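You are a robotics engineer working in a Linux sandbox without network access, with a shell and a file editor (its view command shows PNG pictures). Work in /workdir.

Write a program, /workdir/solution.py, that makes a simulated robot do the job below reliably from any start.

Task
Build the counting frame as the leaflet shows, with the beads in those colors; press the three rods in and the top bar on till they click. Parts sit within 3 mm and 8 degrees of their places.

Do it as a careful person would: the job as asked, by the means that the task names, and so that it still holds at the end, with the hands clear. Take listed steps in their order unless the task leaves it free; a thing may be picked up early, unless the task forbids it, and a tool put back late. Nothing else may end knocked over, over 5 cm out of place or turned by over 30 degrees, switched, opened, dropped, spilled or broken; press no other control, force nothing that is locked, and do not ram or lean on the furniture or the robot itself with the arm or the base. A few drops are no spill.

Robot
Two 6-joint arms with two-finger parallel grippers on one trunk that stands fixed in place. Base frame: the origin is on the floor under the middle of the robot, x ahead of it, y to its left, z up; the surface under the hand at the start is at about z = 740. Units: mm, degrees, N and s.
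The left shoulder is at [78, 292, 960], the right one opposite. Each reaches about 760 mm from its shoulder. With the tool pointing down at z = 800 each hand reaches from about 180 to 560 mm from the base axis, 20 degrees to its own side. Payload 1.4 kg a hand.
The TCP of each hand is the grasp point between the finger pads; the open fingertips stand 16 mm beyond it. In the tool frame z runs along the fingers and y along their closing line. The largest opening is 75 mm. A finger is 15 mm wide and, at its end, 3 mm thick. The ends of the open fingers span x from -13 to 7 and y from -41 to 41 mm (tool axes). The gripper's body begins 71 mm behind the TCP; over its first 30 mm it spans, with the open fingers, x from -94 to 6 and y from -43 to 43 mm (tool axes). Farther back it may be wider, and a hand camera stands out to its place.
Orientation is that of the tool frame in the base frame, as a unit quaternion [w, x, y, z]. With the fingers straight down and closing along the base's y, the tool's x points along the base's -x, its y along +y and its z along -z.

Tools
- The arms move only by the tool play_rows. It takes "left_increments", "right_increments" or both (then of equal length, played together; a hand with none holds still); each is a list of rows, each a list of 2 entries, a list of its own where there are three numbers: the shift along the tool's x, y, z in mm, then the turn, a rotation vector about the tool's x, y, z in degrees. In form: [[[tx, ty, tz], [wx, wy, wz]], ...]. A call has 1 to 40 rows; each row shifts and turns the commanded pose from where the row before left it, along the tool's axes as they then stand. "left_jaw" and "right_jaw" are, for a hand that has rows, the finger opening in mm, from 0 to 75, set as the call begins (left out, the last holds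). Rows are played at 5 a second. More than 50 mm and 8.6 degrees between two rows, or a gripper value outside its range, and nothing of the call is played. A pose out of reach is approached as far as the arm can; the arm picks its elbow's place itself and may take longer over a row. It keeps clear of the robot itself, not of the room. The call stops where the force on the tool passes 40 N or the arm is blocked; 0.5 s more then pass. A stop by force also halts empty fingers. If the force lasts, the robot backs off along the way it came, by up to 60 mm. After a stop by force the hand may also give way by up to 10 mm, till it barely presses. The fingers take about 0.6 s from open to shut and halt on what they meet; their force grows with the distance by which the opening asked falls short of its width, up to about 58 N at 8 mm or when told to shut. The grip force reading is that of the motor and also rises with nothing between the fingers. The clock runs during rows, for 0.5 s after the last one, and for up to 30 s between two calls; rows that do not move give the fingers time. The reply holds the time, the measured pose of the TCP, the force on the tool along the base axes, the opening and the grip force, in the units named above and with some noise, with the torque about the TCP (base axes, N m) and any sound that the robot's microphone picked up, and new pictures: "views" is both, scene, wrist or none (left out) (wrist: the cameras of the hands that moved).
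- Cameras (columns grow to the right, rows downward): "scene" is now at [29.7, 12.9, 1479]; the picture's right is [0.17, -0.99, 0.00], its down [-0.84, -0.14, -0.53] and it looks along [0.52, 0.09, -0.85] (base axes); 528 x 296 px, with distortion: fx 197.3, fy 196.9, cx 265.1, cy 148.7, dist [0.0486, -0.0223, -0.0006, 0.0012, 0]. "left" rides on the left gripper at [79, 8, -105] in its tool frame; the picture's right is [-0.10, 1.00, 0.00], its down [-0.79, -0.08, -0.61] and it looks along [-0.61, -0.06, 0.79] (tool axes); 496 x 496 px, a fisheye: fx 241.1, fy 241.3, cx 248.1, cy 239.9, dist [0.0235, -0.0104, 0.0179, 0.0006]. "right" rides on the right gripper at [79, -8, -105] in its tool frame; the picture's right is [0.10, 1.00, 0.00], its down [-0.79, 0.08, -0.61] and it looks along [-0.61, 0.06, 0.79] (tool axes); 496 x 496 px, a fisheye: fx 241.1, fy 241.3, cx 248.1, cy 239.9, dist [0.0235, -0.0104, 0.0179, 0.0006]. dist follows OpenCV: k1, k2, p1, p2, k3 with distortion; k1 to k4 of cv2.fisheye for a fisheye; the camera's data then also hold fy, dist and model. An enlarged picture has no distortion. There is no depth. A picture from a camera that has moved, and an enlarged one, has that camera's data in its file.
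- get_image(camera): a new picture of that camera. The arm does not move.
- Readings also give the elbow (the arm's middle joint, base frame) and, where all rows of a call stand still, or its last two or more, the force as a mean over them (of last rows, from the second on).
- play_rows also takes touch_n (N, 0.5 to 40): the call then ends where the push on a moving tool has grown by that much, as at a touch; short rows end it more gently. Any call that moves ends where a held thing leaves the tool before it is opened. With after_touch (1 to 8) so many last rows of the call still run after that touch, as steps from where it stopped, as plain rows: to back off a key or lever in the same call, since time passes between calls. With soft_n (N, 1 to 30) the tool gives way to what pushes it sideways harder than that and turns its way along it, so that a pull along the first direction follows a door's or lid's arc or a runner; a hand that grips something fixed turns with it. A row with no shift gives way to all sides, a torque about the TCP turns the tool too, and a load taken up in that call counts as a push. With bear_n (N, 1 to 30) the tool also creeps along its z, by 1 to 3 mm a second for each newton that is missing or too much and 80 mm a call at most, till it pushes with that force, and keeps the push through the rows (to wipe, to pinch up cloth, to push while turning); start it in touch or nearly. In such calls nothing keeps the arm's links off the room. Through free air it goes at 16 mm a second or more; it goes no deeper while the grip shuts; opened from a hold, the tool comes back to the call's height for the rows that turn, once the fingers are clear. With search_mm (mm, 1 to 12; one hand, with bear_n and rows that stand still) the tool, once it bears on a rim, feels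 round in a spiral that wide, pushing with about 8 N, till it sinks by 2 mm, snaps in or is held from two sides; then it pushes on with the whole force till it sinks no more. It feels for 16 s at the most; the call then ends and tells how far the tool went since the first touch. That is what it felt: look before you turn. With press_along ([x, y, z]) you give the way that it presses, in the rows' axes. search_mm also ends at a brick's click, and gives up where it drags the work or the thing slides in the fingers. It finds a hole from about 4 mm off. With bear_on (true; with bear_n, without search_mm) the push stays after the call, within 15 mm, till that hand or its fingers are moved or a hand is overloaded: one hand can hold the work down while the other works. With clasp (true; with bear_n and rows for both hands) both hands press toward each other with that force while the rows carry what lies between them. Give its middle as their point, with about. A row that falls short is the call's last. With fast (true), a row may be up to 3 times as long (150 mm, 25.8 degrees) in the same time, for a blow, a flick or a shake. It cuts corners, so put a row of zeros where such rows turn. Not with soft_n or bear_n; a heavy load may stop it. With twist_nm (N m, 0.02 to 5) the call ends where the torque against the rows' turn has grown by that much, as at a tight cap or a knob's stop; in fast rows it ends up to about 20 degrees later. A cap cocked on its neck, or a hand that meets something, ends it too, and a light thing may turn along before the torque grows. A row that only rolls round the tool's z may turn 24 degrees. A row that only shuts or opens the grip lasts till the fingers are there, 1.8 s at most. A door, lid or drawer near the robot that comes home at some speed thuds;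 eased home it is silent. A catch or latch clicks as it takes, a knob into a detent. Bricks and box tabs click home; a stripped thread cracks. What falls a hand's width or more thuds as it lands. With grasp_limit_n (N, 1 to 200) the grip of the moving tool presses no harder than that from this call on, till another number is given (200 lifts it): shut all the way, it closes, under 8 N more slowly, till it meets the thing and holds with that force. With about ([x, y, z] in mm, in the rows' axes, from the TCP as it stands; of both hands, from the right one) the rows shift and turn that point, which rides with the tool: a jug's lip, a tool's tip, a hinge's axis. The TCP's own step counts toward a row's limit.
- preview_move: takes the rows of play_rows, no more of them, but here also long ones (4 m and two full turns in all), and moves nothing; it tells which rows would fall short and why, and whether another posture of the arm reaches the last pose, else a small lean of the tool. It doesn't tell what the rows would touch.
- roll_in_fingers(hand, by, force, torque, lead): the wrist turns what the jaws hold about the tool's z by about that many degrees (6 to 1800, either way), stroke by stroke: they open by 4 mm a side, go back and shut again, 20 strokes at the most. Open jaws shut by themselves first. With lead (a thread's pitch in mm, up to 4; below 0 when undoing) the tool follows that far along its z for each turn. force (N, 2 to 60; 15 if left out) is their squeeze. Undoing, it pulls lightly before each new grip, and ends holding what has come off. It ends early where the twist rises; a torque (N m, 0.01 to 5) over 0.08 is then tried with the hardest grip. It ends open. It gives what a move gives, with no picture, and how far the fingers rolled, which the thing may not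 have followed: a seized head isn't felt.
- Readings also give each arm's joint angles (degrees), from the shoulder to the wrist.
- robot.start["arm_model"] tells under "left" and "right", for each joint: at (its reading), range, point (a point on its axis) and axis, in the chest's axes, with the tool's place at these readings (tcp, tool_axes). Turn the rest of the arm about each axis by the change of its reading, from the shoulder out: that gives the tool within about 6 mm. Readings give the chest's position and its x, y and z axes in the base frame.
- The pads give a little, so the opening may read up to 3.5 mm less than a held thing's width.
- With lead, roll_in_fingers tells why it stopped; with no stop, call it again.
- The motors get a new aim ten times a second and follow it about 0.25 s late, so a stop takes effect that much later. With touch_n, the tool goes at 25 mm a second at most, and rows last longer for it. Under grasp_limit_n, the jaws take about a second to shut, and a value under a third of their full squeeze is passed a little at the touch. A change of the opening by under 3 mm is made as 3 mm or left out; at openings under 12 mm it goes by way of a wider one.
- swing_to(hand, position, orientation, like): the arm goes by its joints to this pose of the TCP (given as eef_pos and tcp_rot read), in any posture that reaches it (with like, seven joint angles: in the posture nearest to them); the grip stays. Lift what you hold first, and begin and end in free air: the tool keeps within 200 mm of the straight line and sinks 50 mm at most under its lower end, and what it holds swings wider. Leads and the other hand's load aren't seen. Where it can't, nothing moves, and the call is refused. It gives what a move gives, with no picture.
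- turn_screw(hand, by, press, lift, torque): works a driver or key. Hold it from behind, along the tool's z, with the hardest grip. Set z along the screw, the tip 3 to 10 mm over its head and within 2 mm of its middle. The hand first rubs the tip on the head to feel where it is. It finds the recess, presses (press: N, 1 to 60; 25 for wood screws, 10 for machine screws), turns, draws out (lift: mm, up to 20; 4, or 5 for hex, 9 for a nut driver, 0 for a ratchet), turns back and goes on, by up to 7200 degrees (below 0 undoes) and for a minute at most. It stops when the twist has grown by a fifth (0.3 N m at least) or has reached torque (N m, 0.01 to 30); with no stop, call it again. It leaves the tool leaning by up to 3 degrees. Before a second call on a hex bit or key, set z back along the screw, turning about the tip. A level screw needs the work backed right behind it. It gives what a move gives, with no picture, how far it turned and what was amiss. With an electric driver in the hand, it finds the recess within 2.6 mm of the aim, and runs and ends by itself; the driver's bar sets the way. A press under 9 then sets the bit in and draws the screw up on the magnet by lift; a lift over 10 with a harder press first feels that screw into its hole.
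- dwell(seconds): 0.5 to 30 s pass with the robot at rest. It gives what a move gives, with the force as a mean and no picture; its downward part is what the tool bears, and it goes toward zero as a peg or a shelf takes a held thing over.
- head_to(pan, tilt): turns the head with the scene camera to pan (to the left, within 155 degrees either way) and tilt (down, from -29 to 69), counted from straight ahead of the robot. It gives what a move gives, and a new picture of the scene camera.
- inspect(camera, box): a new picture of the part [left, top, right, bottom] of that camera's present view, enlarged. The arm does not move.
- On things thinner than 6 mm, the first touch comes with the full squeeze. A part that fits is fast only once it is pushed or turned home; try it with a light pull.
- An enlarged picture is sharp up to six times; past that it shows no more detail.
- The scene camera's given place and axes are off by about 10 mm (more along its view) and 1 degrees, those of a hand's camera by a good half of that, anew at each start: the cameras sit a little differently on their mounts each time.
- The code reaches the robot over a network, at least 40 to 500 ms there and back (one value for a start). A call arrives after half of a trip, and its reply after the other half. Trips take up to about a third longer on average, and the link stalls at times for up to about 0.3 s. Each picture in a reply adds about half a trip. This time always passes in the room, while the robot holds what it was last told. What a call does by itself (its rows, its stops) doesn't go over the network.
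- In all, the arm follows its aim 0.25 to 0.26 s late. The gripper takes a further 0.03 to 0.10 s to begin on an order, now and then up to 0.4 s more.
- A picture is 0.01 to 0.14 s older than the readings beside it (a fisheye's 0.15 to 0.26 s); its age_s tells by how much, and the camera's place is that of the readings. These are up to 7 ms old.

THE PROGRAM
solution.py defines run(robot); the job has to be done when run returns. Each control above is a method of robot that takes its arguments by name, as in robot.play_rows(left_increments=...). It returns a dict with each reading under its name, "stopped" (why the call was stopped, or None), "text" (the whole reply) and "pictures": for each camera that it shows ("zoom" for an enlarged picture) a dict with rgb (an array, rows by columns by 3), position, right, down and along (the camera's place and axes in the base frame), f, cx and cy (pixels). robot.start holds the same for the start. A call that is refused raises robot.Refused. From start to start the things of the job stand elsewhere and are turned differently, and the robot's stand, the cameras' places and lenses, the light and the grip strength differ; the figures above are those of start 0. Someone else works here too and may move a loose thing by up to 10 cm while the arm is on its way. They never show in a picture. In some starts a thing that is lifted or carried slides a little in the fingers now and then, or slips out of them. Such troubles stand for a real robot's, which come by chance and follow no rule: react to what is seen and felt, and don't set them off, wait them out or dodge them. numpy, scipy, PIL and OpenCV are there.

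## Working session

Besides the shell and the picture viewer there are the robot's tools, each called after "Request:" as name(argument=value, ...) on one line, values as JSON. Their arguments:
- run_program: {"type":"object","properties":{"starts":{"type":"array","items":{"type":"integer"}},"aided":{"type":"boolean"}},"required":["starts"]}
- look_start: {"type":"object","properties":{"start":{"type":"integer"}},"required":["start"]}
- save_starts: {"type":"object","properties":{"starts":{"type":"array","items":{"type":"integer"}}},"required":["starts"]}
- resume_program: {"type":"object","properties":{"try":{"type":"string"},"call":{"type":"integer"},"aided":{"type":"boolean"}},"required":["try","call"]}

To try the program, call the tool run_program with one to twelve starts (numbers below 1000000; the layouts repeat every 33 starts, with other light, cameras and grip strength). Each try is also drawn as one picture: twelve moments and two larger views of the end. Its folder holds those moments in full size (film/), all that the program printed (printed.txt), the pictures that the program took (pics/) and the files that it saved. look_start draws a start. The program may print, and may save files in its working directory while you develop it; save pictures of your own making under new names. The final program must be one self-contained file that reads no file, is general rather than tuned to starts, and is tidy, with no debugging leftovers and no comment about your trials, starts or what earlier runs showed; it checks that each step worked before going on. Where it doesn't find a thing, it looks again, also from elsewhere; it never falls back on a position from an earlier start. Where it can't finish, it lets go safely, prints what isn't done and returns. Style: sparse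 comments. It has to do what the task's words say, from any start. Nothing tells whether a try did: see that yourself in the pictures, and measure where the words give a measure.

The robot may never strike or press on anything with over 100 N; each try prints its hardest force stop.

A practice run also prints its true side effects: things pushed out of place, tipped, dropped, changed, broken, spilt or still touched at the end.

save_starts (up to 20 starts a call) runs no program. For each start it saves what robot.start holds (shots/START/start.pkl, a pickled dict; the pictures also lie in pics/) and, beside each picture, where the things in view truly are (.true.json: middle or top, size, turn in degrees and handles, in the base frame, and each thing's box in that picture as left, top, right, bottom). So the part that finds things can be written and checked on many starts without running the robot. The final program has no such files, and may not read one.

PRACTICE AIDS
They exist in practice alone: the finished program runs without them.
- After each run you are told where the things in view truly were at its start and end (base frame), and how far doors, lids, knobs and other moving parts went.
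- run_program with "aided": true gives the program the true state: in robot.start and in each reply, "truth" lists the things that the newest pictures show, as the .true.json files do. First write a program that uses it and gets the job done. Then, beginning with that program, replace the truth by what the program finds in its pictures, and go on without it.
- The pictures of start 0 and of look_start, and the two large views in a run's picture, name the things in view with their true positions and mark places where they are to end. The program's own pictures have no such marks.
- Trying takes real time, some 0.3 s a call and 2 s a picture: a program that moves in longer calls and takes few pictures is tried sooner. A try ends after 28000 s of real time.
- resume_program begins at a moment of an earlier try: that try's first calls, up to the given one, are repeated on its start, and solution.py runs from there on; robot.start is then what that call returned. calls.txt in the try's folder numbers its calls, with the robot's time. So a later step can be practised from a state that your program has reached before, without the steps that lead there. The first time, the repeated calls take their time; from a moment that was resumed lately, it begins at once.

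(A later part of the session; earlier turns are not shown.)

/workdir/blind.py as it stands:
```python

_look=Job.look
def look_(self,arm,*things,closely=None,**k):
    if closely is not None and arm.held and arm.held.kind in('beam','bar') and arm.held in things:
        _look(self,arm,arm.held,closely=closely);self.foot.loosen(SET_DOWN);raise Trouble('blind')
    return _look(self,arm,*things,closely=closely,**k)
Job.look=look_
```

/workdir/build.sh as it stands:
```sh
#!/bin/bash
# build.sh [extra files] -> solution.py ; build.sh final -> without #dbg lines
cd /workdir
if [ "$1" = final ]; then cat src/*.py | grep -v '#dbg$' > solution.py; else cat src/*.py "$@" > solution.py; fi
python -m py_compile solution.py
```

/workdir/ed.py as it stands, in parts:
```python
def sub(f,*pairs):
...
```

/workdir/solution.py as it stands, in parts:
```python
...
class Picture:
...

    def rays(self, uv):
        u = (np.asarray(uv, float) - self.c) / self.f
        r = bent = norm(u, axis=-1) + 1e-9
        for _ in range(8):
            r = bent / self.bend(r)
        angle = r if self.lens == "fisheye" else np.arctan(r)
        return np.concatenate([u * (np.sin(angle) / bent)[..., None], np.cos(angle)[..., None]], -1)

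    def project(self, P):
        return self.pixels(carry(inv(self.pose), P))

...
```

Request:
run_program(starts=[144,145,146,147,148,149,150,151,152,153,154,174])

```text
start 144: the program ran to its end; ended at 1043 s after 465 calls; force stops 0; side effects: none; picture: runs/034_start144/film.png
truly, at the start (base frame, mm): counting frame foot middle [472.0, -77.0, 816.0], turned -92.0 degrees; red bead middle [415.0, 189.0, 748.0], turned 97.0 degrees; red bead middle [303.0, 144.0, 748.0], turned 179.0 degrees; red bead middle [383.0, -225.0, 748.0], turned -4.0 degrees; red bead middle [258.0, 76.0, 748.0], turned 108.0 degrees; blue bead middle [408.0, 110.0, 748.0], turned -2.0 degrees; blue bead middle [251.0, -347.0, 748.0], turned -48.0 degrees; blue bead middle [248.0, 246.0, 748.0], turned 121.0 degrees; blue bead middle [440.0, 58.0, 748.0], turned 0.0 degrees; green bead middle [244.0, 11.0, 748.0], turned 88.0 degrees; green bead middle [649.0, -305.0, 748.0], turned 114.0 degrees; green bead middle [409.0, -363.0, 748.0], turned -116.0 degrees; green bead middle [318.0, 31.0, 748.0], turned 97.0 degrees; yellow bead middle [344.0, -340.0, 748.0], turned -99.0 degrees; yellow bead middle [302.0, -121.0, 748.0], turned -180.0 degrees; yellow bead middle [541.0, 65.0, 748.0], turned -161.0 degrees
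truly, at the end (base frame, mm): counting frame foot middle [472.0, -77.0, 816.0], turned -92.0 degrees; red bead middle [474.0, -36.0, 820.0], turned 39.0 degrees; red bead middle [474.0, -35.0, 788.0], turned -157.0 degrees; red bead middle [474.0, -35.0, 804.0], turned 90.0 degrees; red bead middle [474.0, -35.0, 772.0], turned 131.0 degrees; blue bead middle [472.0, -77.0, 772.0], turned 40.0 degrees; blue bead middle [472.0, -77.0, 820.0], turned -128.0 degrees; blue bead middle [472.0, -77.0, 788.0], turned 130.0 degrees; blue bead middle [472.0, -77.0, 804.0], turned -37.0 degrees; green bead middle [471.0, -119.0, 788.0], turned 100.0 degrees; green bead middle [471.0, -119.0, 820.0], turned -155.0 degrees; green bead middle [470.0, -119.0, 772.0], turned -24.0 degrees; green bead middle [471.0, -119.0, 804.0], turned 128.0 degrees; yellow bead middle [474.0, -35.0, 860.0], turned -47.0 degrees; yellow bead middle [473.0, -77.0, 860.0], turned -168.0 degrees; yellow bead middle [471.0, -119.0, 860.0], turned 170.0 degrees
|0 s1.8:0:-1 k11 pin0.7,-0.7 F14 |1 s1.8:1:3 k10 pin-0.6,-1.3 F14 |2 s1.8:-1:1 k11 pin-0.1,-1.3 F14 |3 |4 |5 |6 |7 |8 |9 |10 |11 |12 |13 |14 d4 |15 aside |16 |17 |18 |19 aside F14 |20 The counting frame is built.

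start 145: the program ran to its end; ended at 956 s after 476 calls; force stops 0; side effects: none; picture: runs/034_start145/film.png
truly, at the start (base frame, mm): counting frame foot middle [491.0, -100.0, 816.0], turned -94.0 degrees; red bead middle [581.0, 21.0, 748.0], turned -103.0 degrees; red bead middle [574.0, 227.0, 748.0], turned -18.0 degrees; red bead middle [468.0, -302.0, 748.0], turned -144.0 degrees; red bead middle [265.0, -170.0, 748.0], turned 39.0 degrees; blue bead middle [244.0, 256.0, 748.0], turned -156.0 degrees; blue bead middle [307.0, -301.0, 748.0], turned -29.0 degrees; blue bead middle [384.0, 23.0, 748.0], turned -109.0 degrees; blue bead middle [582.0, -130.0, 748.0], turned -25.0 degrees; green bead middle [240.0, -234.0, 748.0], turned -103.0 degrees; green bead middle [375.0, -295.0, 748.0], turned -150.0 degrees; green bead middle [419.0, -367.0, 748.0], turned -163.0 degrees; green bead middle [584.0, -192.0, 748.0], turned 149.0 degrees; yellow bead middle [372.0, -171.0, 748.0], turned 62.0 degrees; yellow bead middle [416.0, 98.0, 748.0], turned -27.0 degrees; yellow bead middle [340.0, 83.0, 748.0], turned -7.0 degrees
truly, at the end (base frame, mm): counting frame foot middle [490.0, -100.0, 816.0], turned -95.0 degrees; red bead middle [494.0, -58.0, 804.0], turned -151.0 degrees; red bead middle [494.0, -58.0, 820.0], turned -88.0 degrees; red bead middle [493.0, -58.0, 772.0], turned -53.0 degrees; red bead middle [493.0, -58.0, 788.0], turned 8.0 degrees; blue bead middle [490.0, -100.0, 820.0], turned -166.0 degrees; blue bead middle [490.0, -100.0, 788.0], turned 30.0 degrees; blue bead middle [491.0, -100.0, 772.0], turned -78.0 degrees; blue bead middle [490.0, -100.0, 804.0], turned 2.0 degrees; green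 bead middle [487.0, -142.0, 820.0], turned -82.0 degrees; green bead middle [487.0, -142.0, 772.0], turned -67.0 degrees; green bead middle [487.0, -142.0, 788.0], turned -71.0 degrees; green bead middle [488.0, -142.0, 804.0], turned -142.0 degrees; yellow bead middle [491.0, -100.0, 860.0], turned 92.0 degrees; yellow bead middle [487.0, -141.0, 860.0], turned -18.0 degrees; yellow bead middle [494.0, -58.0, 860.0], turned -16.0 degrees
|0 s1.8:1:2 k12 pin0.3,-0.8 F10 |1 s1.8:1:1 k12 pin-0.7,-1.6 F14 |2 s1.8:-0:0 k12 pin-0.4,-0.5 F14r |3 |4 d4 |5 d4 |6 |7 |8 |9 |10 |11 |12 |13 |14 |15 aside |16 |17 |18 |19 aside F14 |20 The counting frame is built.

start 146: the program ran to its end; ended at 1026 s after 510 calls; force stops 0; side effects: none; picture: runs/034_start146/film.png
truly, at the start (base frame, mm): counting frame foot middle [516.0, -68.0, 816.0], turned -89.0 degrees; red bead middle [484.0, 99.0, 748.0], turned 2.0 degrees; red bead middle [550.0, 130.0, 748.0], turned 65.0 degrees; red bead middle [473.0, -344.0, 748.0], turned 98.0 degrees; red bead middle [298.0, 52.0, 748.0], turned -47.0 degrees; blue bead middle [481.0, 193.0, 748.0], turned 50.0 degrees; blue bead middle [379.0, -340.0, 748.0], turned 146.0 degrees; blue bead middle [278.0, -37.0, 748.0], turned 15.0 degrees; blue bead middle [340.0, -233.0, 748.0], turned -142.0 degrees; green bead middle [305.0, -319.0, 748.0], turned 125.0 degrees; green bead middle [259.0, -241.0, 748.0], turned 147.0 degrees; green bead middle [296.0, 141.0, 748.0], turned 96.0 degrees; yellow bead middle [621.0, -113.0, 748.0], turned -11.0 degrees; yellow bead middle [617.0, -42.0, 748.0], turned 13.0 degrees; yellow bead middle [598.0, 27.0, 748.0], turned -171.0 degrees; middle beam middle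 [401.0, -57.0, 746.0], turned -87.0 degrees
truly, at the end (base frame, mm): counting frame foot middle [515.0, -68.0, 816.0], turned -89.0 degrees; red bead middle [515.0, -26.0, 772.0], turned -64.0 degrees; red bead middle [515.0, -26.0, 820.0], turned -7.0 degrees; red bead middle [515.0, -26.0, 804.0], turned 172.0 degrees; red bead middle [515.0, -25.0, 788.0], turned -34.0 degrees; blue bead middle [515.0, -68.0, 820.0], turned -3.0 degrees; blue bead middle [515.0, -69.0, 772.0], turned -138.0 degrees; blue bead middle [515.0, -69.0, 788.0], turned 29.0 degrees; blue bead middle [515.0, -69.0, 804.0], turned -121.0 degrees; green bead middle [516.0, -110.0, 804.0], turned -39.0 degrees; green bead middle [515.0, -110.0, 772.0], turned 15.0 degrees; green bead middle [516.0, -110.0, 820.0], turned 44.0 degrees; green bead middle [516.0, -110.0, 788.0], turned 112.0 degrees; yellow bead middle [515.0, -26.0, 860.0], turned -7.0 degrees; yellow bead middle [515.0, -110.0, 860.0], turned 28.0 degrees; yellow bead middle [516.0, -69.0, 860.0], turned -158.0 degrees
behind green [ 706. -329.] R52c6 lay [350.  84.] |0 s1.8:1:1 k13 pin0.4,-0.5 F18 |1 s1.8:1:3 k12 pin-0.5,-0.7 F10 |2 s1.8:1:2 k11 pin-0.0,0.0 F14 |3 m [-3.  2. -6.] |4 |5 |6 |7 |8 |9 |10 |11 |12 |13 |14 |15 aside |16 |17 |18 room-1 |19 retry bar p122 found bar [337. -75. 748.] 0 
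  !! #474 p122 the bar part is not where it was !! aside n n F10 |20 The counting frame is built.

start 147: the program ran to its end; ended at 1057 s after 495 calls; force stops 0; side effects: none; picture: runs/034_start147/film.png
truly, at the start (base frame, mm): counting frame foot middle [474.0, -75.0, 816.0], turned -103.0 degrees; red bead middle [532.0, 198.0, 748.0], turned -73.0 degrees; red bead middle [238.0, 163.0, 748.0], turned -9.0 degrees; red bead middle [381.0, -318.0, 748.0], turned 22.0 degrees; red bead middle [304.0, 110.0, 748.0], turned 168.0 degrees; blue bead middle [577.0, 93.0, 748.0], turned 178.0 degrees; blue bead middle [400.0, 181.0, 748.0], turned 26.0 degrees; blue bead middle [587.0, -181.0, 748.0], turned -113.0 degrees; green bead middle [278.0, -274.0, 748.0], turned -87.0 degrees; green bead middle [244.0, -89.0, 748.0], turned 167.0 degrees; green bead middle [247.0, -169.0, 748.0], turned -53.0 degrees; green bead middle [578.0, -43.0, 748.0], turned -61.0 degrees; yellow bead middle [358.0, -245.0, 748.0], turned 12.0 degrees; yellow bead middle [224.0, 50.0, 748.0], turned -135.0 degrees; yellow bead middle [430.0, 94.0, 748.0], turned -41.0 degrees; middle beam middle [370.0, -59.0, 746.0], turned -86.0 degrees
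truly, at the end (base frame, mm): counting frame foot middle [474.0, -75.0, 816.0], turned -103.0 degrees; red bead middle [483.0, -34.0, 820.0], turned -112.0 degrees; red bead middle [483.0, -34.0, 804.0], turned -19.0 degrees; red bead middle [483.0, -35.0, 772.0], turned 112.0 degrees; red bead middle [483.0, -34.0, 788.0], turned -169.0 degrees; blue bead middle [473.0, -75.0, 820.0], turned 161.0 degrees; blue bead middle [474.0, -75.0, 788.0], turned 152.0 degrees; blue bead middle [473.0, -75.0, 804.0], turned 52.0 degrees; blue bead middle [474.0, -75.0, 772.0], turned -51.0 degrees; green bead middle [464.0, -116.0, 820.0], turned -97.0 degrees; green bead middle [465.0, -117.0, 772.0], turned 179.0 degrees; green bead middle [465.0, -115.0, 788.0], turned -41.0 degrees; green bead middle [465.0, -115.0, 804.0], turned -41.0 degrees; yellow bead middle [483.0, -34.0, 860.0], turned 54.0 degrees; yellow bead middle [465.0, -117.0, 860.0], turned 77.0 degrees; yellow bead middle [474.0, -74.0, 860.0], turned -49.0 degrees
|0 s1.8:1:2 k11 pin0.2,-1.0 F14 |1 s1.8:1:1 k11 pin0.0,0.3 F10 |2 s1.8:-0:1 k11 pin-0.1,0.1 F14 |3 |4 |5 |6 |7 |8 |9 |10 retry blue p71 found blue [599. 184. 748.] 0 
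  !! #267 p71 the blue part is not where it was !! |11 |12 |13 |14 |15 aside |16 |17 |18 |19 aside F10 |20 The counting frame is built.

start 148: the program ran to its end; ended at 1056 s after 494 calls; force stops 0; side effects: none; picture: runs/034_start148/film.png
truly, at the start (base frame, mm): counting frame foot middle [470.0, -50.0, 816.0], turned -90.0 degrees; red bead middle [583.0, 192.0, 748.0], turned 2.0 degrees; red bead middle [446.0, 148.0, 748.0], turned 157.0 degrees; red bead middle [401.0, -209.0, 748.0], turned -126.0 degrees; red bead middle [567.0, 68.0, 748.0], turned -65.0 degrees; blue bead middle [389.0, 215.0, 748.0], turned 64.0 degrees; blue bead middle [575.0, -135.0, 748.0], turned -66.0 degrees; blue bead middle [240.0, 140.0, 748.0], turned 164.0 degrees; blue bead middle [289.0, 304.0, 748.0], turned -107.0 degrees; green bead middle [478.0, -295.0, 748.0], turned 179.0 degrees; green bead middle [338.0, -182.0, 748.0], turned -101.0 degrees; green bead middle [244.0, -272.0, 748.0], turned 98.0 degrees; green bead middle [579.0, -42.0, 748.0], turned 105.0 degrees; yellow bead middle [239.0, -170.0, 748.0], turned -123.0 degrees; yellow bead middle [250.0, 16.0, 748.0], turned 111.0 degrees; yellow bead middle [323.0, 161.0, 748.0], turned 117.0 degrees
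truly, at the end (base frame, mm): counting frame foot middle [470.0, -50.0, 816.0], turned -90.0 degrees; red bead middle [470.0, -8.0, 788.0], turned -73.0 degrees; red bead middle [469.0, -9.0, 804.0], turned 88.0 degrees; red bead middle [470.0, -8.0, 772.0], turned -32.0 degrees; red bead middle [470.0, -9.0, 820.0], turned -103.0 degrees; blue bead middle [469.0, -50.0, 804.0], turned 30.0 degrees; blue bead middle [470.0, -50.0, 788.0], turned -39.0 degrees; blue bead middle [470.0, -50.0, 772.0], turned 158.0 degrees; blue bead middle [469.0, -51.0, 820.0], turned -170.0 degrees; green bead middle [469.0, -92.0, 788.0], turned -98.0 degrees; green bead middle [469.0, -92.0, 772.0], turned -56.0 degrees; green bead middle [469.0, -92.0, 820.0], turned 118.0 degrees; green bead middle [469.0, -92.0, 804.0], turned 128.0 degrees; yellow bead middle [469.0, -92.0, 860.0], turned -97.0 degrees; yellow bead middle [470.0, -50.0, 860.0], turned 95.0 degrees; yellow bead middle [470.0, -8.0, 860.0], turned 111.0 degrees
|0 s1.8:2:0 k12 pin0.1,-0.0 F18 |1 s1.8:1:2 k10 pin-0.1,-0.7 F14 |2 s1.8:-0:1 k11 pin0.1,-0.8 F18 |3 |4 retry red p43 found red [448. 224. 748.] 0 
  !! #157 p43 the red part is not where it was !! |5 |6 |7 |8 |9 |10 |11 |12 |13 |14 |15 aside |16 |17 |18 |19 aside n n F14 |20 The counting frame is built.

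start 149: the program ran to its end; ended at 1059 s after 512 calls; force stops 0; side effects: none; picture: runs/034_start149/film.png
truly, at the start (base frame, mm): counting frame foot middle [550.0, -50.0, 816.0], turned 91.0 degrees; red bead middle [407.0, 150.0, 748.0], turned -138.0 degrees; red bead middle [636.0, 223.0, 748.0], turned 174.0 degrees; red bead middle [468.0, -291.0, 748.0], turned -97.0 degrees; red bead middle [376.0, -227.0, 748.0], turned -154.0 degrees; blue bead middle [540.0, 144.0, 748.0], turned -171.0 degrees; blue bead middle [448.0, -220.0, 748.0], turned -19.0 degrees; blue bead middle [474.0, 117.0, 748.0], turned 136.0 degrees; blue bead middle [411.0, 78.0, 748.0], turned -108.0 degrees; green bead middle [551.0, -272.0, 748.0], turned -46.0 degrees; green bead middle [693.0, -278.0, 748.0], turned -54.0 degrees; green bead middle [680.0, -173.0, 748.0], turned 131.0 degrees; green bead middle [555.0, 234.0, 748.0], turned -118.0 degrees; yellow bead middle [658.0, -22.0, 748.0], turned -48.0 degrees; yellow bead middle [343.0, 142.0, 748.0], turned -43.0 degrees; yellow bead middle [665.0, 121.0, 748.0], turned 58.0 degrees
truly, at the end (base frame, mm): counting frame foot middle [550.0, -50.0, 816.0], turned 91.0 degrees; red bead middle [551.0, -92.0, 788.0], turned 156.0 degrees; red bead middle [551.0, -92.0, 820.0], turned 130.0 degrees; red bead middle [551.0, -92.0, 772.0], turned -114.0 degrees; red bead middle [551.0, -92.0, 804.0], turned -69.0 degrees; blue bead middle [550.0, -50.0, 820.0], turned -167.0 degrees; blue bead middle [549.0, -50.0, 772.0], turned -35.0 degrees; blue bead middle [550.0, -50.0, 804.0], turned 156.0 degrees; blue bead middle [550.0, -50.0, 788.0], turned -161.0 degrees; green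 bead middle [550.0, -8.0, 772.0], turned -36.0 degrees; green bead middle [550.0, -8.0, 804.0], turned -34.0 degrees; green bead middle [549.0, -8.0, 820.0], turned 119.0 degrees; green bead middle [549.0, -8.0, 788.0], turned -111.0 degrees; yellow bead middle [549.0, -50.0, 860.0], turned -22.0 degrees; yellow bead middle [550.0, -92.0, 860.0], turned -36.0 degrees; yellow bead middle [550.0, -8.0, 860.0], turned 6.0 degrees
behind yellow [657. -22.] L51c6 d4 lay [350. -60.] |0 s1.8:2:1 k12 pin0.1,0.4 F10 |1 s1.8:1:0 k12 pin0.0,0.9 F14 |2 s1.8:0:-1 k11 pin-0.1,0.9 F14 |3 |4 n |5 |6 |7 |8 
  !! #243 p62 the fingers missed the blue part !! found blue [488. 169. 748.] 0 |9 |10 |11 |12 |13 |14 d3 |15 aside |16 |17 |18 |19 aside F14r |20 The counting frame is built.

start 150: the program ran to its end; ended at 1071 s after 474 calls; force stops 0; side effects: none; picture: runs/034_start150/film.png
truly, at the start (base frame, mm): counting frame foot middle [459.0, 15.0, 816.0], turned -93.0 degrees; red bead middle [384.0, 178.0, 748.0], turned 93.0 degrees; red bead middle [454.0, 201.0, 748.0], turned 173.0 degrees; red bead middle [431.0, -160.0, 748.0], turned 18.0 degrees; red bead middle [277.0, 283.0, 748.0], turned 118.0 degrees; blue bead middle [534.0, 179.0, 748.0], turned 109.0 degrees; blue bead middle [344.0, -238.0, 748.0], turned 172.0 degrees; blue bead middle [252.0, -25.0, 748.0], turned 94.0 degrees; blue bead middle [252.0, 380.0, 748.0], turned 3.0 degrees; green bead middle [550.0, -95.0, 748.0], turned 17.0 degrees; green bead middle [555.0, -21.0, 748.0], turned -92.0 degrees; green bead middle [586.0, -213.0, 748.0], turned 157.0 degrees; green bead middle [280.0, 129.0, 748.0], turned -75.0 degrees; yellow bead middle [314.0, -165.0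, 748.0], turned 3.0 degrees; yellow bead middle [351.0, 247.0, 748.0], turned -128.0 degrees; yellow bead middle [502.0, 265.0, 748.0], turned -2.0 degrees
truly, at the end (base frame, mm): counting frame foot middle [459.0, 15.0, 816.0], turned -93.0 degrees; red bead middle [461.0, 57.0, 788.0], turned 7.0 degrees; red bead middle [461.0, 57.0, 772.0], turned 96.0 degrees; red bead middle [461.0, 57.0, 804.0], turned 78.0 degrees; red bead middle [461.0, 57.0, 820.0], turned 109.0 degrees; blue bead middle [459.0, 15.0, 788.0], turned 36.0 degrees; blue bead middle [459.0, 14.0, 772.0], turned -126.0 degrees; blue bead middle [459.0, 15.0, 804.0], turned 76.0 degrees; blue bead middle [458.0, 15.0, 820.0], turned 66.0 degrees; green bead middle [457.0, -27.0, 788.0], turned 49.0 degrees; green bead middle [457.0, -28.0, 820.0], turned -51.0 degrees; green bead middle [457.0, -27.0, 804.0], turned -92.0 degrees; green bead middle [457.0, -28.0, 772.0], turned -52.0 degrees; yellow bead middle [459.0, 15.0, 860.0], turned 5.0 degrees; yellow bead middle [457.0, -28.0, 860.0], turned -126.0 degrees; yellow bead middle [461.0, 56.0, 860.0], turned -61.0 degrees
missing ['green'] search 590 -218 |0 s1.8:1:3 k11 pin0.3,-0.5 F10 |1 s1.8:0:2 k10 pin0.3,-0.4 F14 |2 s1.8:-1:1 k11 pin0.1,-0.8 F14r |3 |4 |5 |6 |7 |8 retry blue p65 found blue [455. 185. 748.] 0 
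  !! #233 p65 the blue part is not where it was !! |9 |10 |11 |12 |13 |14 |15 aside |16 |17 |18 |19 aside F18 |20 The counting frame is built.

start 151: the program ran to its end; ended at 1079 s after 466 calls; force stops 0; side effects: none; picture: runs/034_start151/film.png
truly, at the start (base frame, mm): counting frame foot middle [456.0, -145.0, 816.0], turned -94.0 degrees; red bead middle [549.0, -227.0, 748.0], turned 16.0 degrees; red bead middle [250.0, 181.0, 748.0], turned -45.0 degrees; red bead middle [398.0, -2.0, 748.0], turned -128.0 degrees; blue bead middle [314.0, 56.0, 748.0], turned 31.0 degrees; blue bead middle [248.0, -294.0, 748.0], turned 163.0 degrees; blue bead middle [398.0, 127.0, 748.0], turned -75.0 degrees; blue bead middle [509.0, 75.0, 748.0], turned -22.0 degrees; green bead middle [323.0, -309.0, 748.0], turned -10.0 degrees; green bead middle [253.0, -370.0, 748.0], turned -79.0 degrees; green bead middle [238.0, -204.0, 748.0], turned -100.0 degrees; green bead middle [249.0, -76.0, 748.0], turned -163.0 degrees; yellow bead middle [411.0, -357.0, 748.0], turned -7.0 degrees; yellow bead middle [619.0, 111.0, 748.0], turned 6.0 degrees; yellow bead middle [573.0, -118.0, 748.0], turned -41.0 degrees; middle beam middle [361.0, -141.0, 746.0], turned -89.0 degrees
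truly, at the end (base frame, mm): counting frame foot middle [456.0, -145.0, 816.0], turned -94.0 degrees; red bead middle [459.0, -103.0, 820.0], turned 59.0 degrees; red bead middle [459.0, -103.0, 788.0], turned -35.0 degrees; red bead middle [459.0, -102.0, 804.0], turned -83.0 degrees; red bead middle [459.0, -103.0, 772.0], turned -76.0 degrees; blue bead middle [455.0, -145.0, 772.0], turned 64.0 degrees; blue bead middle [456.0, -145.0, 820.0], turned -176.0 degrees; blue bead middle [456.0, -145.0, 788.0], turned -56.0 degrees; blue bead middle [456.0, -145.0, 804.0], turned 18.0 degrees; green bead middle [452.0, -186.0, 772.0], turned 79.0 degrees; green bead middle [452.0, -186.0, 804.0], turned 72.0 degrees; green bead middle [452.0, -186.0, 820.0], turned -78.0 degrees; green bead middle [452.0, -187.0, 788.0], turned -152.0 degrees; yellow bead middle [459.0, -103.0, 860.0], turned 44.0 degrees; yellow bead middle [453.0, -187.0, 860.0], turned -45.0 degrees; yellow bead middle [456.0, -145.0, 860.0], turned -50.0 degrees
|0 s1.8:1:1 k12 pin-0.3,0.1 F10 |1 s1.8:1:1 k11 pin-0.6,-1.1 F18 |2 s1.8:0:1 k11 pin-0.4,0.3 F14 |3 |4 |5 |6 room-0 |7 |8 |9 |10 |11 |12 |13 |14 |15 aside |16 |17 |18 |19 aside F18 |20 The counting frame is built.

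start 152: the program ran to its end; ended at 1063 s after 475 calls; force stops 0; side effects: none; picture: runs/034_start152/film.png
truly, at the start (base frame, mm): counting frame foot middle [507.0, -69.0, 816.0], turned -84.0 degrees; red bead middle [655.0, 184.0, 748.0], turned -100.0 degrees; red bead middle [453.0, 120.0, 748.0], turned 125.0 degrees; red bead middle [617.0, -83.0, 748.0], turned -14.0 degrees; red bead middle [468.0, 188.0, 748.0], turned 116.0 degrees; blue bead middle [317.0, 73.0, 748.0], turned 114.0 degrees; blue bead middle [295.0, -197.0, 748.0], turned -12.0 degrees; blue bead middle [324.0, 8.0, 748.0], turned 160.0 degrees; blue bead middle [307.0, -112.0, 748.0], turned 72.0 degrees; green bead middle [515.0, -274.0, 748.0], turned 155.0 degrees; green bead middle [450.0, -216.0, 748.0], turned -92.0 degrees; green bead middle [592.0, 73.0, 748.0], turned -106.0 degrees; green bead middle [301.0, 167.0, 748.0], turned 71.0 degrees; yellow bead middle [449.0, -342.0, 748.0], turned -155.0 degrees; yellow bead middle [609.0, 7.0, 748.0], turned 97.0 degrees; yellow bead middle [399.0, 250.0, 748.0], turned -105.0 degrees
truly, at the end (base frame, mm): counting frame foot middle [506.0, -69.0, 816.0], turned -84.0 degrees; red bead middle [502.0, -28.0, 804.0], turned -134.0 degrees; red bead middle [501.0, -28.0, 772.0], turned 72.0 degrees; red bead middle [501.0, -27.0, 820.0], turned 11.0 degrees; red bead middle [502.0, -28.0, 788.0], turned 80.0 degrees; blue bead middle [506.0, -70.0, 772.0], turned 146.0 degrees; blue bead middle [506.0, -69.0, 820.0], turned -2.0 degrees; blue bead middle [506.0, -70.0, 788.0], turned -175.0 degrees; blue bead middle [506.0, -70.0, 804.0], turned 106.0 degrees; green bead middle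 [510.0, -111.0, 772.0], turned -113.0 degrees; green bead middle [510.0, -111.0, 804.0], turned 9.0 degrees; green bead middle [510.0, -111.0, 820.0], turned -147.0 degrees; green bead middle [510.0, -111.0, 788.0], turned 101.0 degrees; yellow bead middle [502.0, -27.0, 860.0], turned -105.0 degrees; yellow bead middle [511.0, -112.0, 860.0], turned 99.0 degrees; yellow bead middle [506.0, -70.0, 860.0], turned 178.0 degrees
|0 s1.8:0:1 k12 pin0.5,-0.3 F10 |1 s3.5:2:3 k11 pin-0.3,-1.3 F14r |2 s1.8:1:-0 k12 pin-0.1,-0.5 F10 |3 |4 |5 |6 d4 |7 |8 |9 m [-3. -2. -6.] |10 |11 |12 |13 |14 |15 aside |16 |17 |18 |19 aside d4 F14 d3 |20 The counting frame is built.

start 153: the program ran to its end; ended at 1011 s after 512 calls; force stops 0; side effects: none; picture: runs/034_start153/film.png
truly, at the start (base frame, mm): counting frame foot middle [561.0, -62.0, 816.0], turned -94.0 degrees; red bead middle [561.0, 157.0, 748.0], turned -58.0 degrees; red bead middle [453.0, 106.0, 748.0], turned 40.0 degrees; red bead middle [350.0, -143.0, 748.0], turned 3.0 degrees; red bead middle [374.0, -204.0, 748.0], turned 75.0 degrees; blue bead middle [402.0, 200.0, 748.0], turned -68.0 degrees; blue bead middle [681.0, -150.0, 748.0], turned -48.0 degrees; blue bead middle [644.0, 184.0, 748.0], turned 52.0 degrees; blue bead middle [346.0, -11.0, 748.0], turned 155.0 degrees; green bead middle [686.0, -24.0, 748.0], turned 87.0 degrees; green bead middle [688.0, -261.0, 748.0], turned 150.0 degrees; green bead middle [562.0, -242.0, 748.0], turned 106.0 degrees; green bead middle [353.0, 77.0, 748.0], turned -83.0 degrees; yellow bead middle [484.0, -278.0, 748.0], turned -114.0 degrees; yellow bead middle [363.0, 256.0, 748.0], turned -86.0 degrees; yellow bead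 middle [490.0, 165.0, 748.0], turned 6.0 degrees
truly, at the end (base frame, mm): counting frame foot middle [560.0, -62.0, 816.0], turned -95.0 degrees; red bead middle [564.0, -20.0, 820.0], turned -48.0 degrees; red bead middle [564.0, -20.0, 788.0], turned 0.0 degrees; red bead middle [564.0, -21.0, 772.0], turned 62.0 degrees; red bead middle [564.0, -21.0, 804.0], turned 137.0 degrees; blue bead middle [560.0, -63.0, 788.0], turned -132.0 degrees; blue bead middle [560.0, -62.0, 820.0], turned -85.0 degrees; blue bead middle [560.0, -62.0, 804.0], turned 65.0 degrees; blue bead middle [561.0, -62.0, 772.0], turned 116.0 degrees; green bead middle [557.0, -104.0, 804.0], turned 94.0 degrees; green bead middle [557.0, -105.0, 820.0], turned -127.0 degrees; green bead middle [557.0, -104.0, 788.0], turned -171.0 degrees; green bead middle [557.0, -104.0, 772.0], turned -49.0 degrees; yellow bead middle [563.0, -20.0, 860.0], turned -72.0 degrees; yellow bead middle [557.0, -104.0, 860.0], turned -70.0 degrees; yellow bead middle [561.0, -62.0, 860.0], turned 4.0 degrees
behind green [686. -22.] rake green [686. -22.] [-14. -14.] room-1 found green [672. -32. 748.] 0 room-2 behind green [673. -32.] R42c7 lay [462.   4.] |0 s1.8:1:1 k12 pin0.0,-0.4 F14 |1 s1.8:1:3 k11 pin-0.6,-1.3 F14 |2 s1.8:0:0 k12 pin-0.2,-0.9 F10 |3 d3 m [ 2. -2.  5.] |4 |5 |6 |7 |8 |9 |10 |11 |12 |13 |14 m [ 3. -0.  6.] |15 aside n |16 |17 |18 |19 aside F6 |20 The counting frame is built.

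start 154: the program ran to its end; ended at 985 s after 475 calls; force stops 0; side effects: none; picture: runs/034_start154/film.png
truly, at the start (base frame, mm): counting frame foot middle [496.0, -112.0, 816.0], turned -93.0 degrees; red bead middle [553.0, 187.0, 748.0], turned 2.0 degrees; red bead middle [604.0, -142.0, 748.0], turned 15.0 degrees; red bead middle [359.0, -309.0, 748.0], turned 175.0 degrees; red bead middle [359.0, 18.0, 748.0], turned 89.0 degrees; blue bead middle [614.0, 96.0, 748.0], turned -140.0 degrees; blue bead middle [316.0, -249.0, 748.0], turned 174.0 degrees; blue bead middle [367.0, 165.0, 748.0], turned 35.0 degrees; blue bead middle [510.0, 56.0, 748.0], turned 16.0 degrees; green bead middle [470.0, 130.0, 748.0], turned -54.0 degrees; green bead middle [438.0, -348.0, 748.0], turned 100.0 degrees; green bead middle [483.0, -274.0, 748.0], turned 129.0 degrees; green bead middle [591.0, -62.0, 748.0], turned 150.0 degrees; yellow bead middle [644.0, -258.0, 748.0], turned -180.0 degrees; yellow bead middle [333.0, 93.0, 748.0], turned -155.0 degrees; yellow bead middle [302.0, 241.0, 748.0], turned 152.0 degrees
truly, at the end (base frame, mm): counting frame foot middle [496.0, -112.0, 816.0], turned -93.0 degrees; red bead middle [498.0, -69.0, 820.0], turned 7.0 degrees; red bead middle [498.0, -70.0, 804.0], turned 42.0 degrees; red bead middle [498.0, -70.0, 788.0], turned -103.0 degrees; red bead middle [498.0, -70.0, 772.0], turned 119.0 degrees; blue bead middle [496.0, -112.0, 820.0], turned -119.0 degrees; blue bead middle [496.0, -112.0, 772.0], turned -137.0 degrees; blue bead middle [496.0, -112.0, 788.0], turned 60.0 degrees; blue bead middle [496.0, -112.0, 804.0], turned 87.0 degrees; green bead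 middle [494.0, -154.0, 804.0], turned -7.0 degrees; green bead middle [493.0, -153.0, 772.0], turned -170.0 degrees; green bead middle [493.0, -154.0, 788.0], turned -136.0 degrees; green bead middle [493.0, -154.0, 820.0], turned 161.0 degrees; yellow bead middle [494.0, -153.0, 860.0], turned -100.0 degrees; yellow bead middle [498.0, -70.0, 860.0], turned -163.0 degrees; yellow bead middle [496.0, -111.0, 860.0], turned 132.0 degrees
|0 s1.8:1:1 k12 pin-0.6,0.5 F18 |1 s3.5:2:3 k11 pin-0.0,-1.2 F10 |2 s1.8:0:0 k11 pin0.2,0.7 F14 |3 |4 |5 retry red p44 found red [ 583. -195.  748.] 0 
  !! #171 p44 the red part is not where it was !! |6 |7 |8 |9 |10 |11 |12 |13 |14 |15 aside |16 |17 |18 |19 aside F18r |20 The counting frame is built.

start 174: the program ran to its end; ended at 1084 s after 522 calls; force stops 0; side effects: none; picture: runs/034_start174/film.png
truly, at the start (base frame, mm): counting frame foot middle [554.0, -106.0, 816.0], turned 113.0 degrees; red bead middle [617.0, 165.0, 748.0], turned 39.0 degrees; red bead middle [547.0, 165.0, 748.0], turned -53.0 degrees; red bead middle [321.0, -345.0, 748.0], turned -163.0 degrees; red bead middle [373.0, 93.0, 748.0], turned -131.0 degrees; blue bead middle [435.0, 31.0, 748.0], turned 79.0 degrees; blue bead middle [335.0, -280.0, 748.0], turned -6.0 degrees; blue bead middle [377.0, 193.0, 748.0], turned -129.0 degrees; blue bead middle [527.0, 67.0, 748.0], turned 31.0 degrees; green bead middle [469.0, -259.0, 748.0], turned -174.0 degrees; green bead middle [278.0, -34.0, 748.0], turned -116.0 degrees; green bead middle [460.0, -355.0, 748.0], turned 116.0 degrees; green bead middle [466.0, 175.0, 748.0], turned 174.0 degrees; yellow bead middle [639.0, -285.0, 748.0], turned -154.0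 degrees; yellow bead middle [306.0, 30.0, 748.0], turned -135.0 degrees; yellow bead middle [297.0, 181.0, 748.0], turned 139.0 degrees
truly, at the end (base frame, mm): counting frame foot middle [543.0, -92.0, 816.0], turned 110.0 degrees; red bead middle [557.0, -132.0, 820.0], turned -29.0 degrees; red bead middle [558.0, -132.0, 804.0], turned -67.0 degrees; red bead middle [558.0, -132.0, 788.0], turned -68.0 degrees; red bead middle [557.0, -131.0, 772.0], turned -147.0 degrees; blue bead middle [544.0, -93.0, 788.0], turned 61.0 degrees; blue bead middle [544.0, -93.0, 820.0], turned 78.0 degrees; blue bead middle [544.0, -93.0, 772.0], turned -151.0 degrees; blue bead middle [543.0, -92.0, 804.0], turned 38.0 degrees; green bead middle [529.0, -53.0, 820.0], turned -114.0 degrees; green bead middle [529.0, -53.0, 788.0], turned -119.0 degrees; green bead middle [529.0, -53.0, 804.0], turned 151.0 degrees; green bead middle [530.0, -53.0, 772.0], turned 120.0 degrees; yellow bead middle [529.0, -53.0, 860.0], turned -90.0 degrees; yellow bead middle [543.0, -93.0, 860.0], turned -142.0 degrees; yellow bead middle [558.0, -132.0, 860.0], turned 42.0 degrees
haul 8 [-16.  28.] [538. -79.] 111 [0. 6. 1.] [542. -92.] 109 |0 s1.8:0:-0 k12 pin0.3,1.1 F14r |1 s1.8:1:2 k11 pin0.1,1.1 F14r |2 s1.8:1:2 k11 pin0.5,0.6 F18 |3 |4 d3 |5 |6 |7 |8 |9 |10 n n |11 |12 |13 |14 |15 aside n |16 |17 |18 |19 aside F14r |20 The counting frame is built.
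```

```bash
cd /workdir && diff -r src src_034 && echo same-as-034; ls runs | tail -3; ./build.sh final && python lint.py solution.py; awk 'length>120{print FNR": "length}' solution.py; wc -l solution.py; grep -n "note(\|dbg\|pickle\|open(\|truth\|print(" solution.py; grep -n -B3 -A1 '^# -----' solution.py | head -70; head -18 solution.py
```

```text
same-as-034
034_start153
034_start154
034_start174
unused globals ['run']
unused methods ['rays']
unused attrs []
undefined top c
undefined top colour
undefined top level
undefined top name
undefined top s
2214 solution.py
2206:            print(f"Not finished, as {self.trouble}. Still to be fitted:", ", ".join(stage[0] for stage in stages))
2208:            print("The counting frame is built.")
2210:            print(f"The hands are not parked, as {self.trouble}.")
14-norm = np.linalg.norm
15-
16-
17:# ---------------------------------------------------------------- geometry
18-
--
134-        return enter < leave
135-
136-
137:# ---------------------------------------------------------------- pictures
138-
--
437-                for i, j in self.peaks(scores.max(0), 0.25, 20 / self.CELL, most)]
438-
439-
440:# ---------------------------------------------------------------- the kit and the gripper
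441-
--
573-          **{c: bead_model(c) for c in COLUMNS + ("yellow",)}}
574-
575-
576:# ---------------------------------------------------------------- arms
577-
--
846-        return carry(T, about) - carry(self.pose, about)
847-
848-
849:# ---------------------------------------------------------------- what is where
850-
--
1230-            self.ground = grid[(grid[..., :2] @ hull[:, :2].T + hull[:, 2]).max(-1) < 0][:, :2]
1231-
1232-
1233:# ---------------------------------------------------------------- keeping clear
1234-
--
1336-    return best[1], best[0]
1337-
1338-
1339:# ---------------------------------------------------------------- ways to take and put
1340-
--
1513-    return best
1514-
1515-
1516:# ---------------------------------------------------------------- ways to pull things nearer
1517-
--
1612-                best = (cost, (hold, by, poses[-1]))
1613-    return best[1]
1614-
1615:# ---------------------------------------------------------------- the job
1616-
"""Builds the counting frame: rods, beads, middle beam, yellow beads, top bar."""
import functools
import itertools

import cv2
import numpy as np
from scipy.spatial import ConvexHull, cKDTree
from scipy.spatial.transform import Rotation

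TABLE = 740.0
HANDS = ("left", "right")
SIDE = {"left": 1, "right": -1}
UP = np.array([0.0, 0.0, 1.0])
norm = np.linalg.norm


# ---------------------------------------------------------------- geometry
```

```bash
cd /workdir && python - <<'E'
from ed import sub
sub('c',(('    def rays(self','    def project(self'),''))
s=open('src/g_plan.py').read().rstrip('\n')+'\n\n\n';open('src/g_plan.py','w').write(s)
s=open('src/h_job.py').read().lstrip('\n');open('src/h_job.py','w').write(s)
E
./build.sh final && python lint.py solution.py | grep -v "undefined top"; grep -n -B3 -A2 '^# -----.*the job' solution.py; rm -rf src_035; cp -r src src_035; cp solution.py tmp/final_035.py; md5sum solution.py; ls runs | grep -E "start(15[5-9]|16[0-9]|173)$"
```

```text
unused globals ['run']
unused methods []
unused attrs []
1605-    return best[1]
1606-
1607-
1608:# ---------------------------------------------------------------- the job
1609-
1610-STAGES = ([("rod", c, 0) for c in range(3)]
a69c07542b8c1d49f05345f1e2a6c184  solution.py
```

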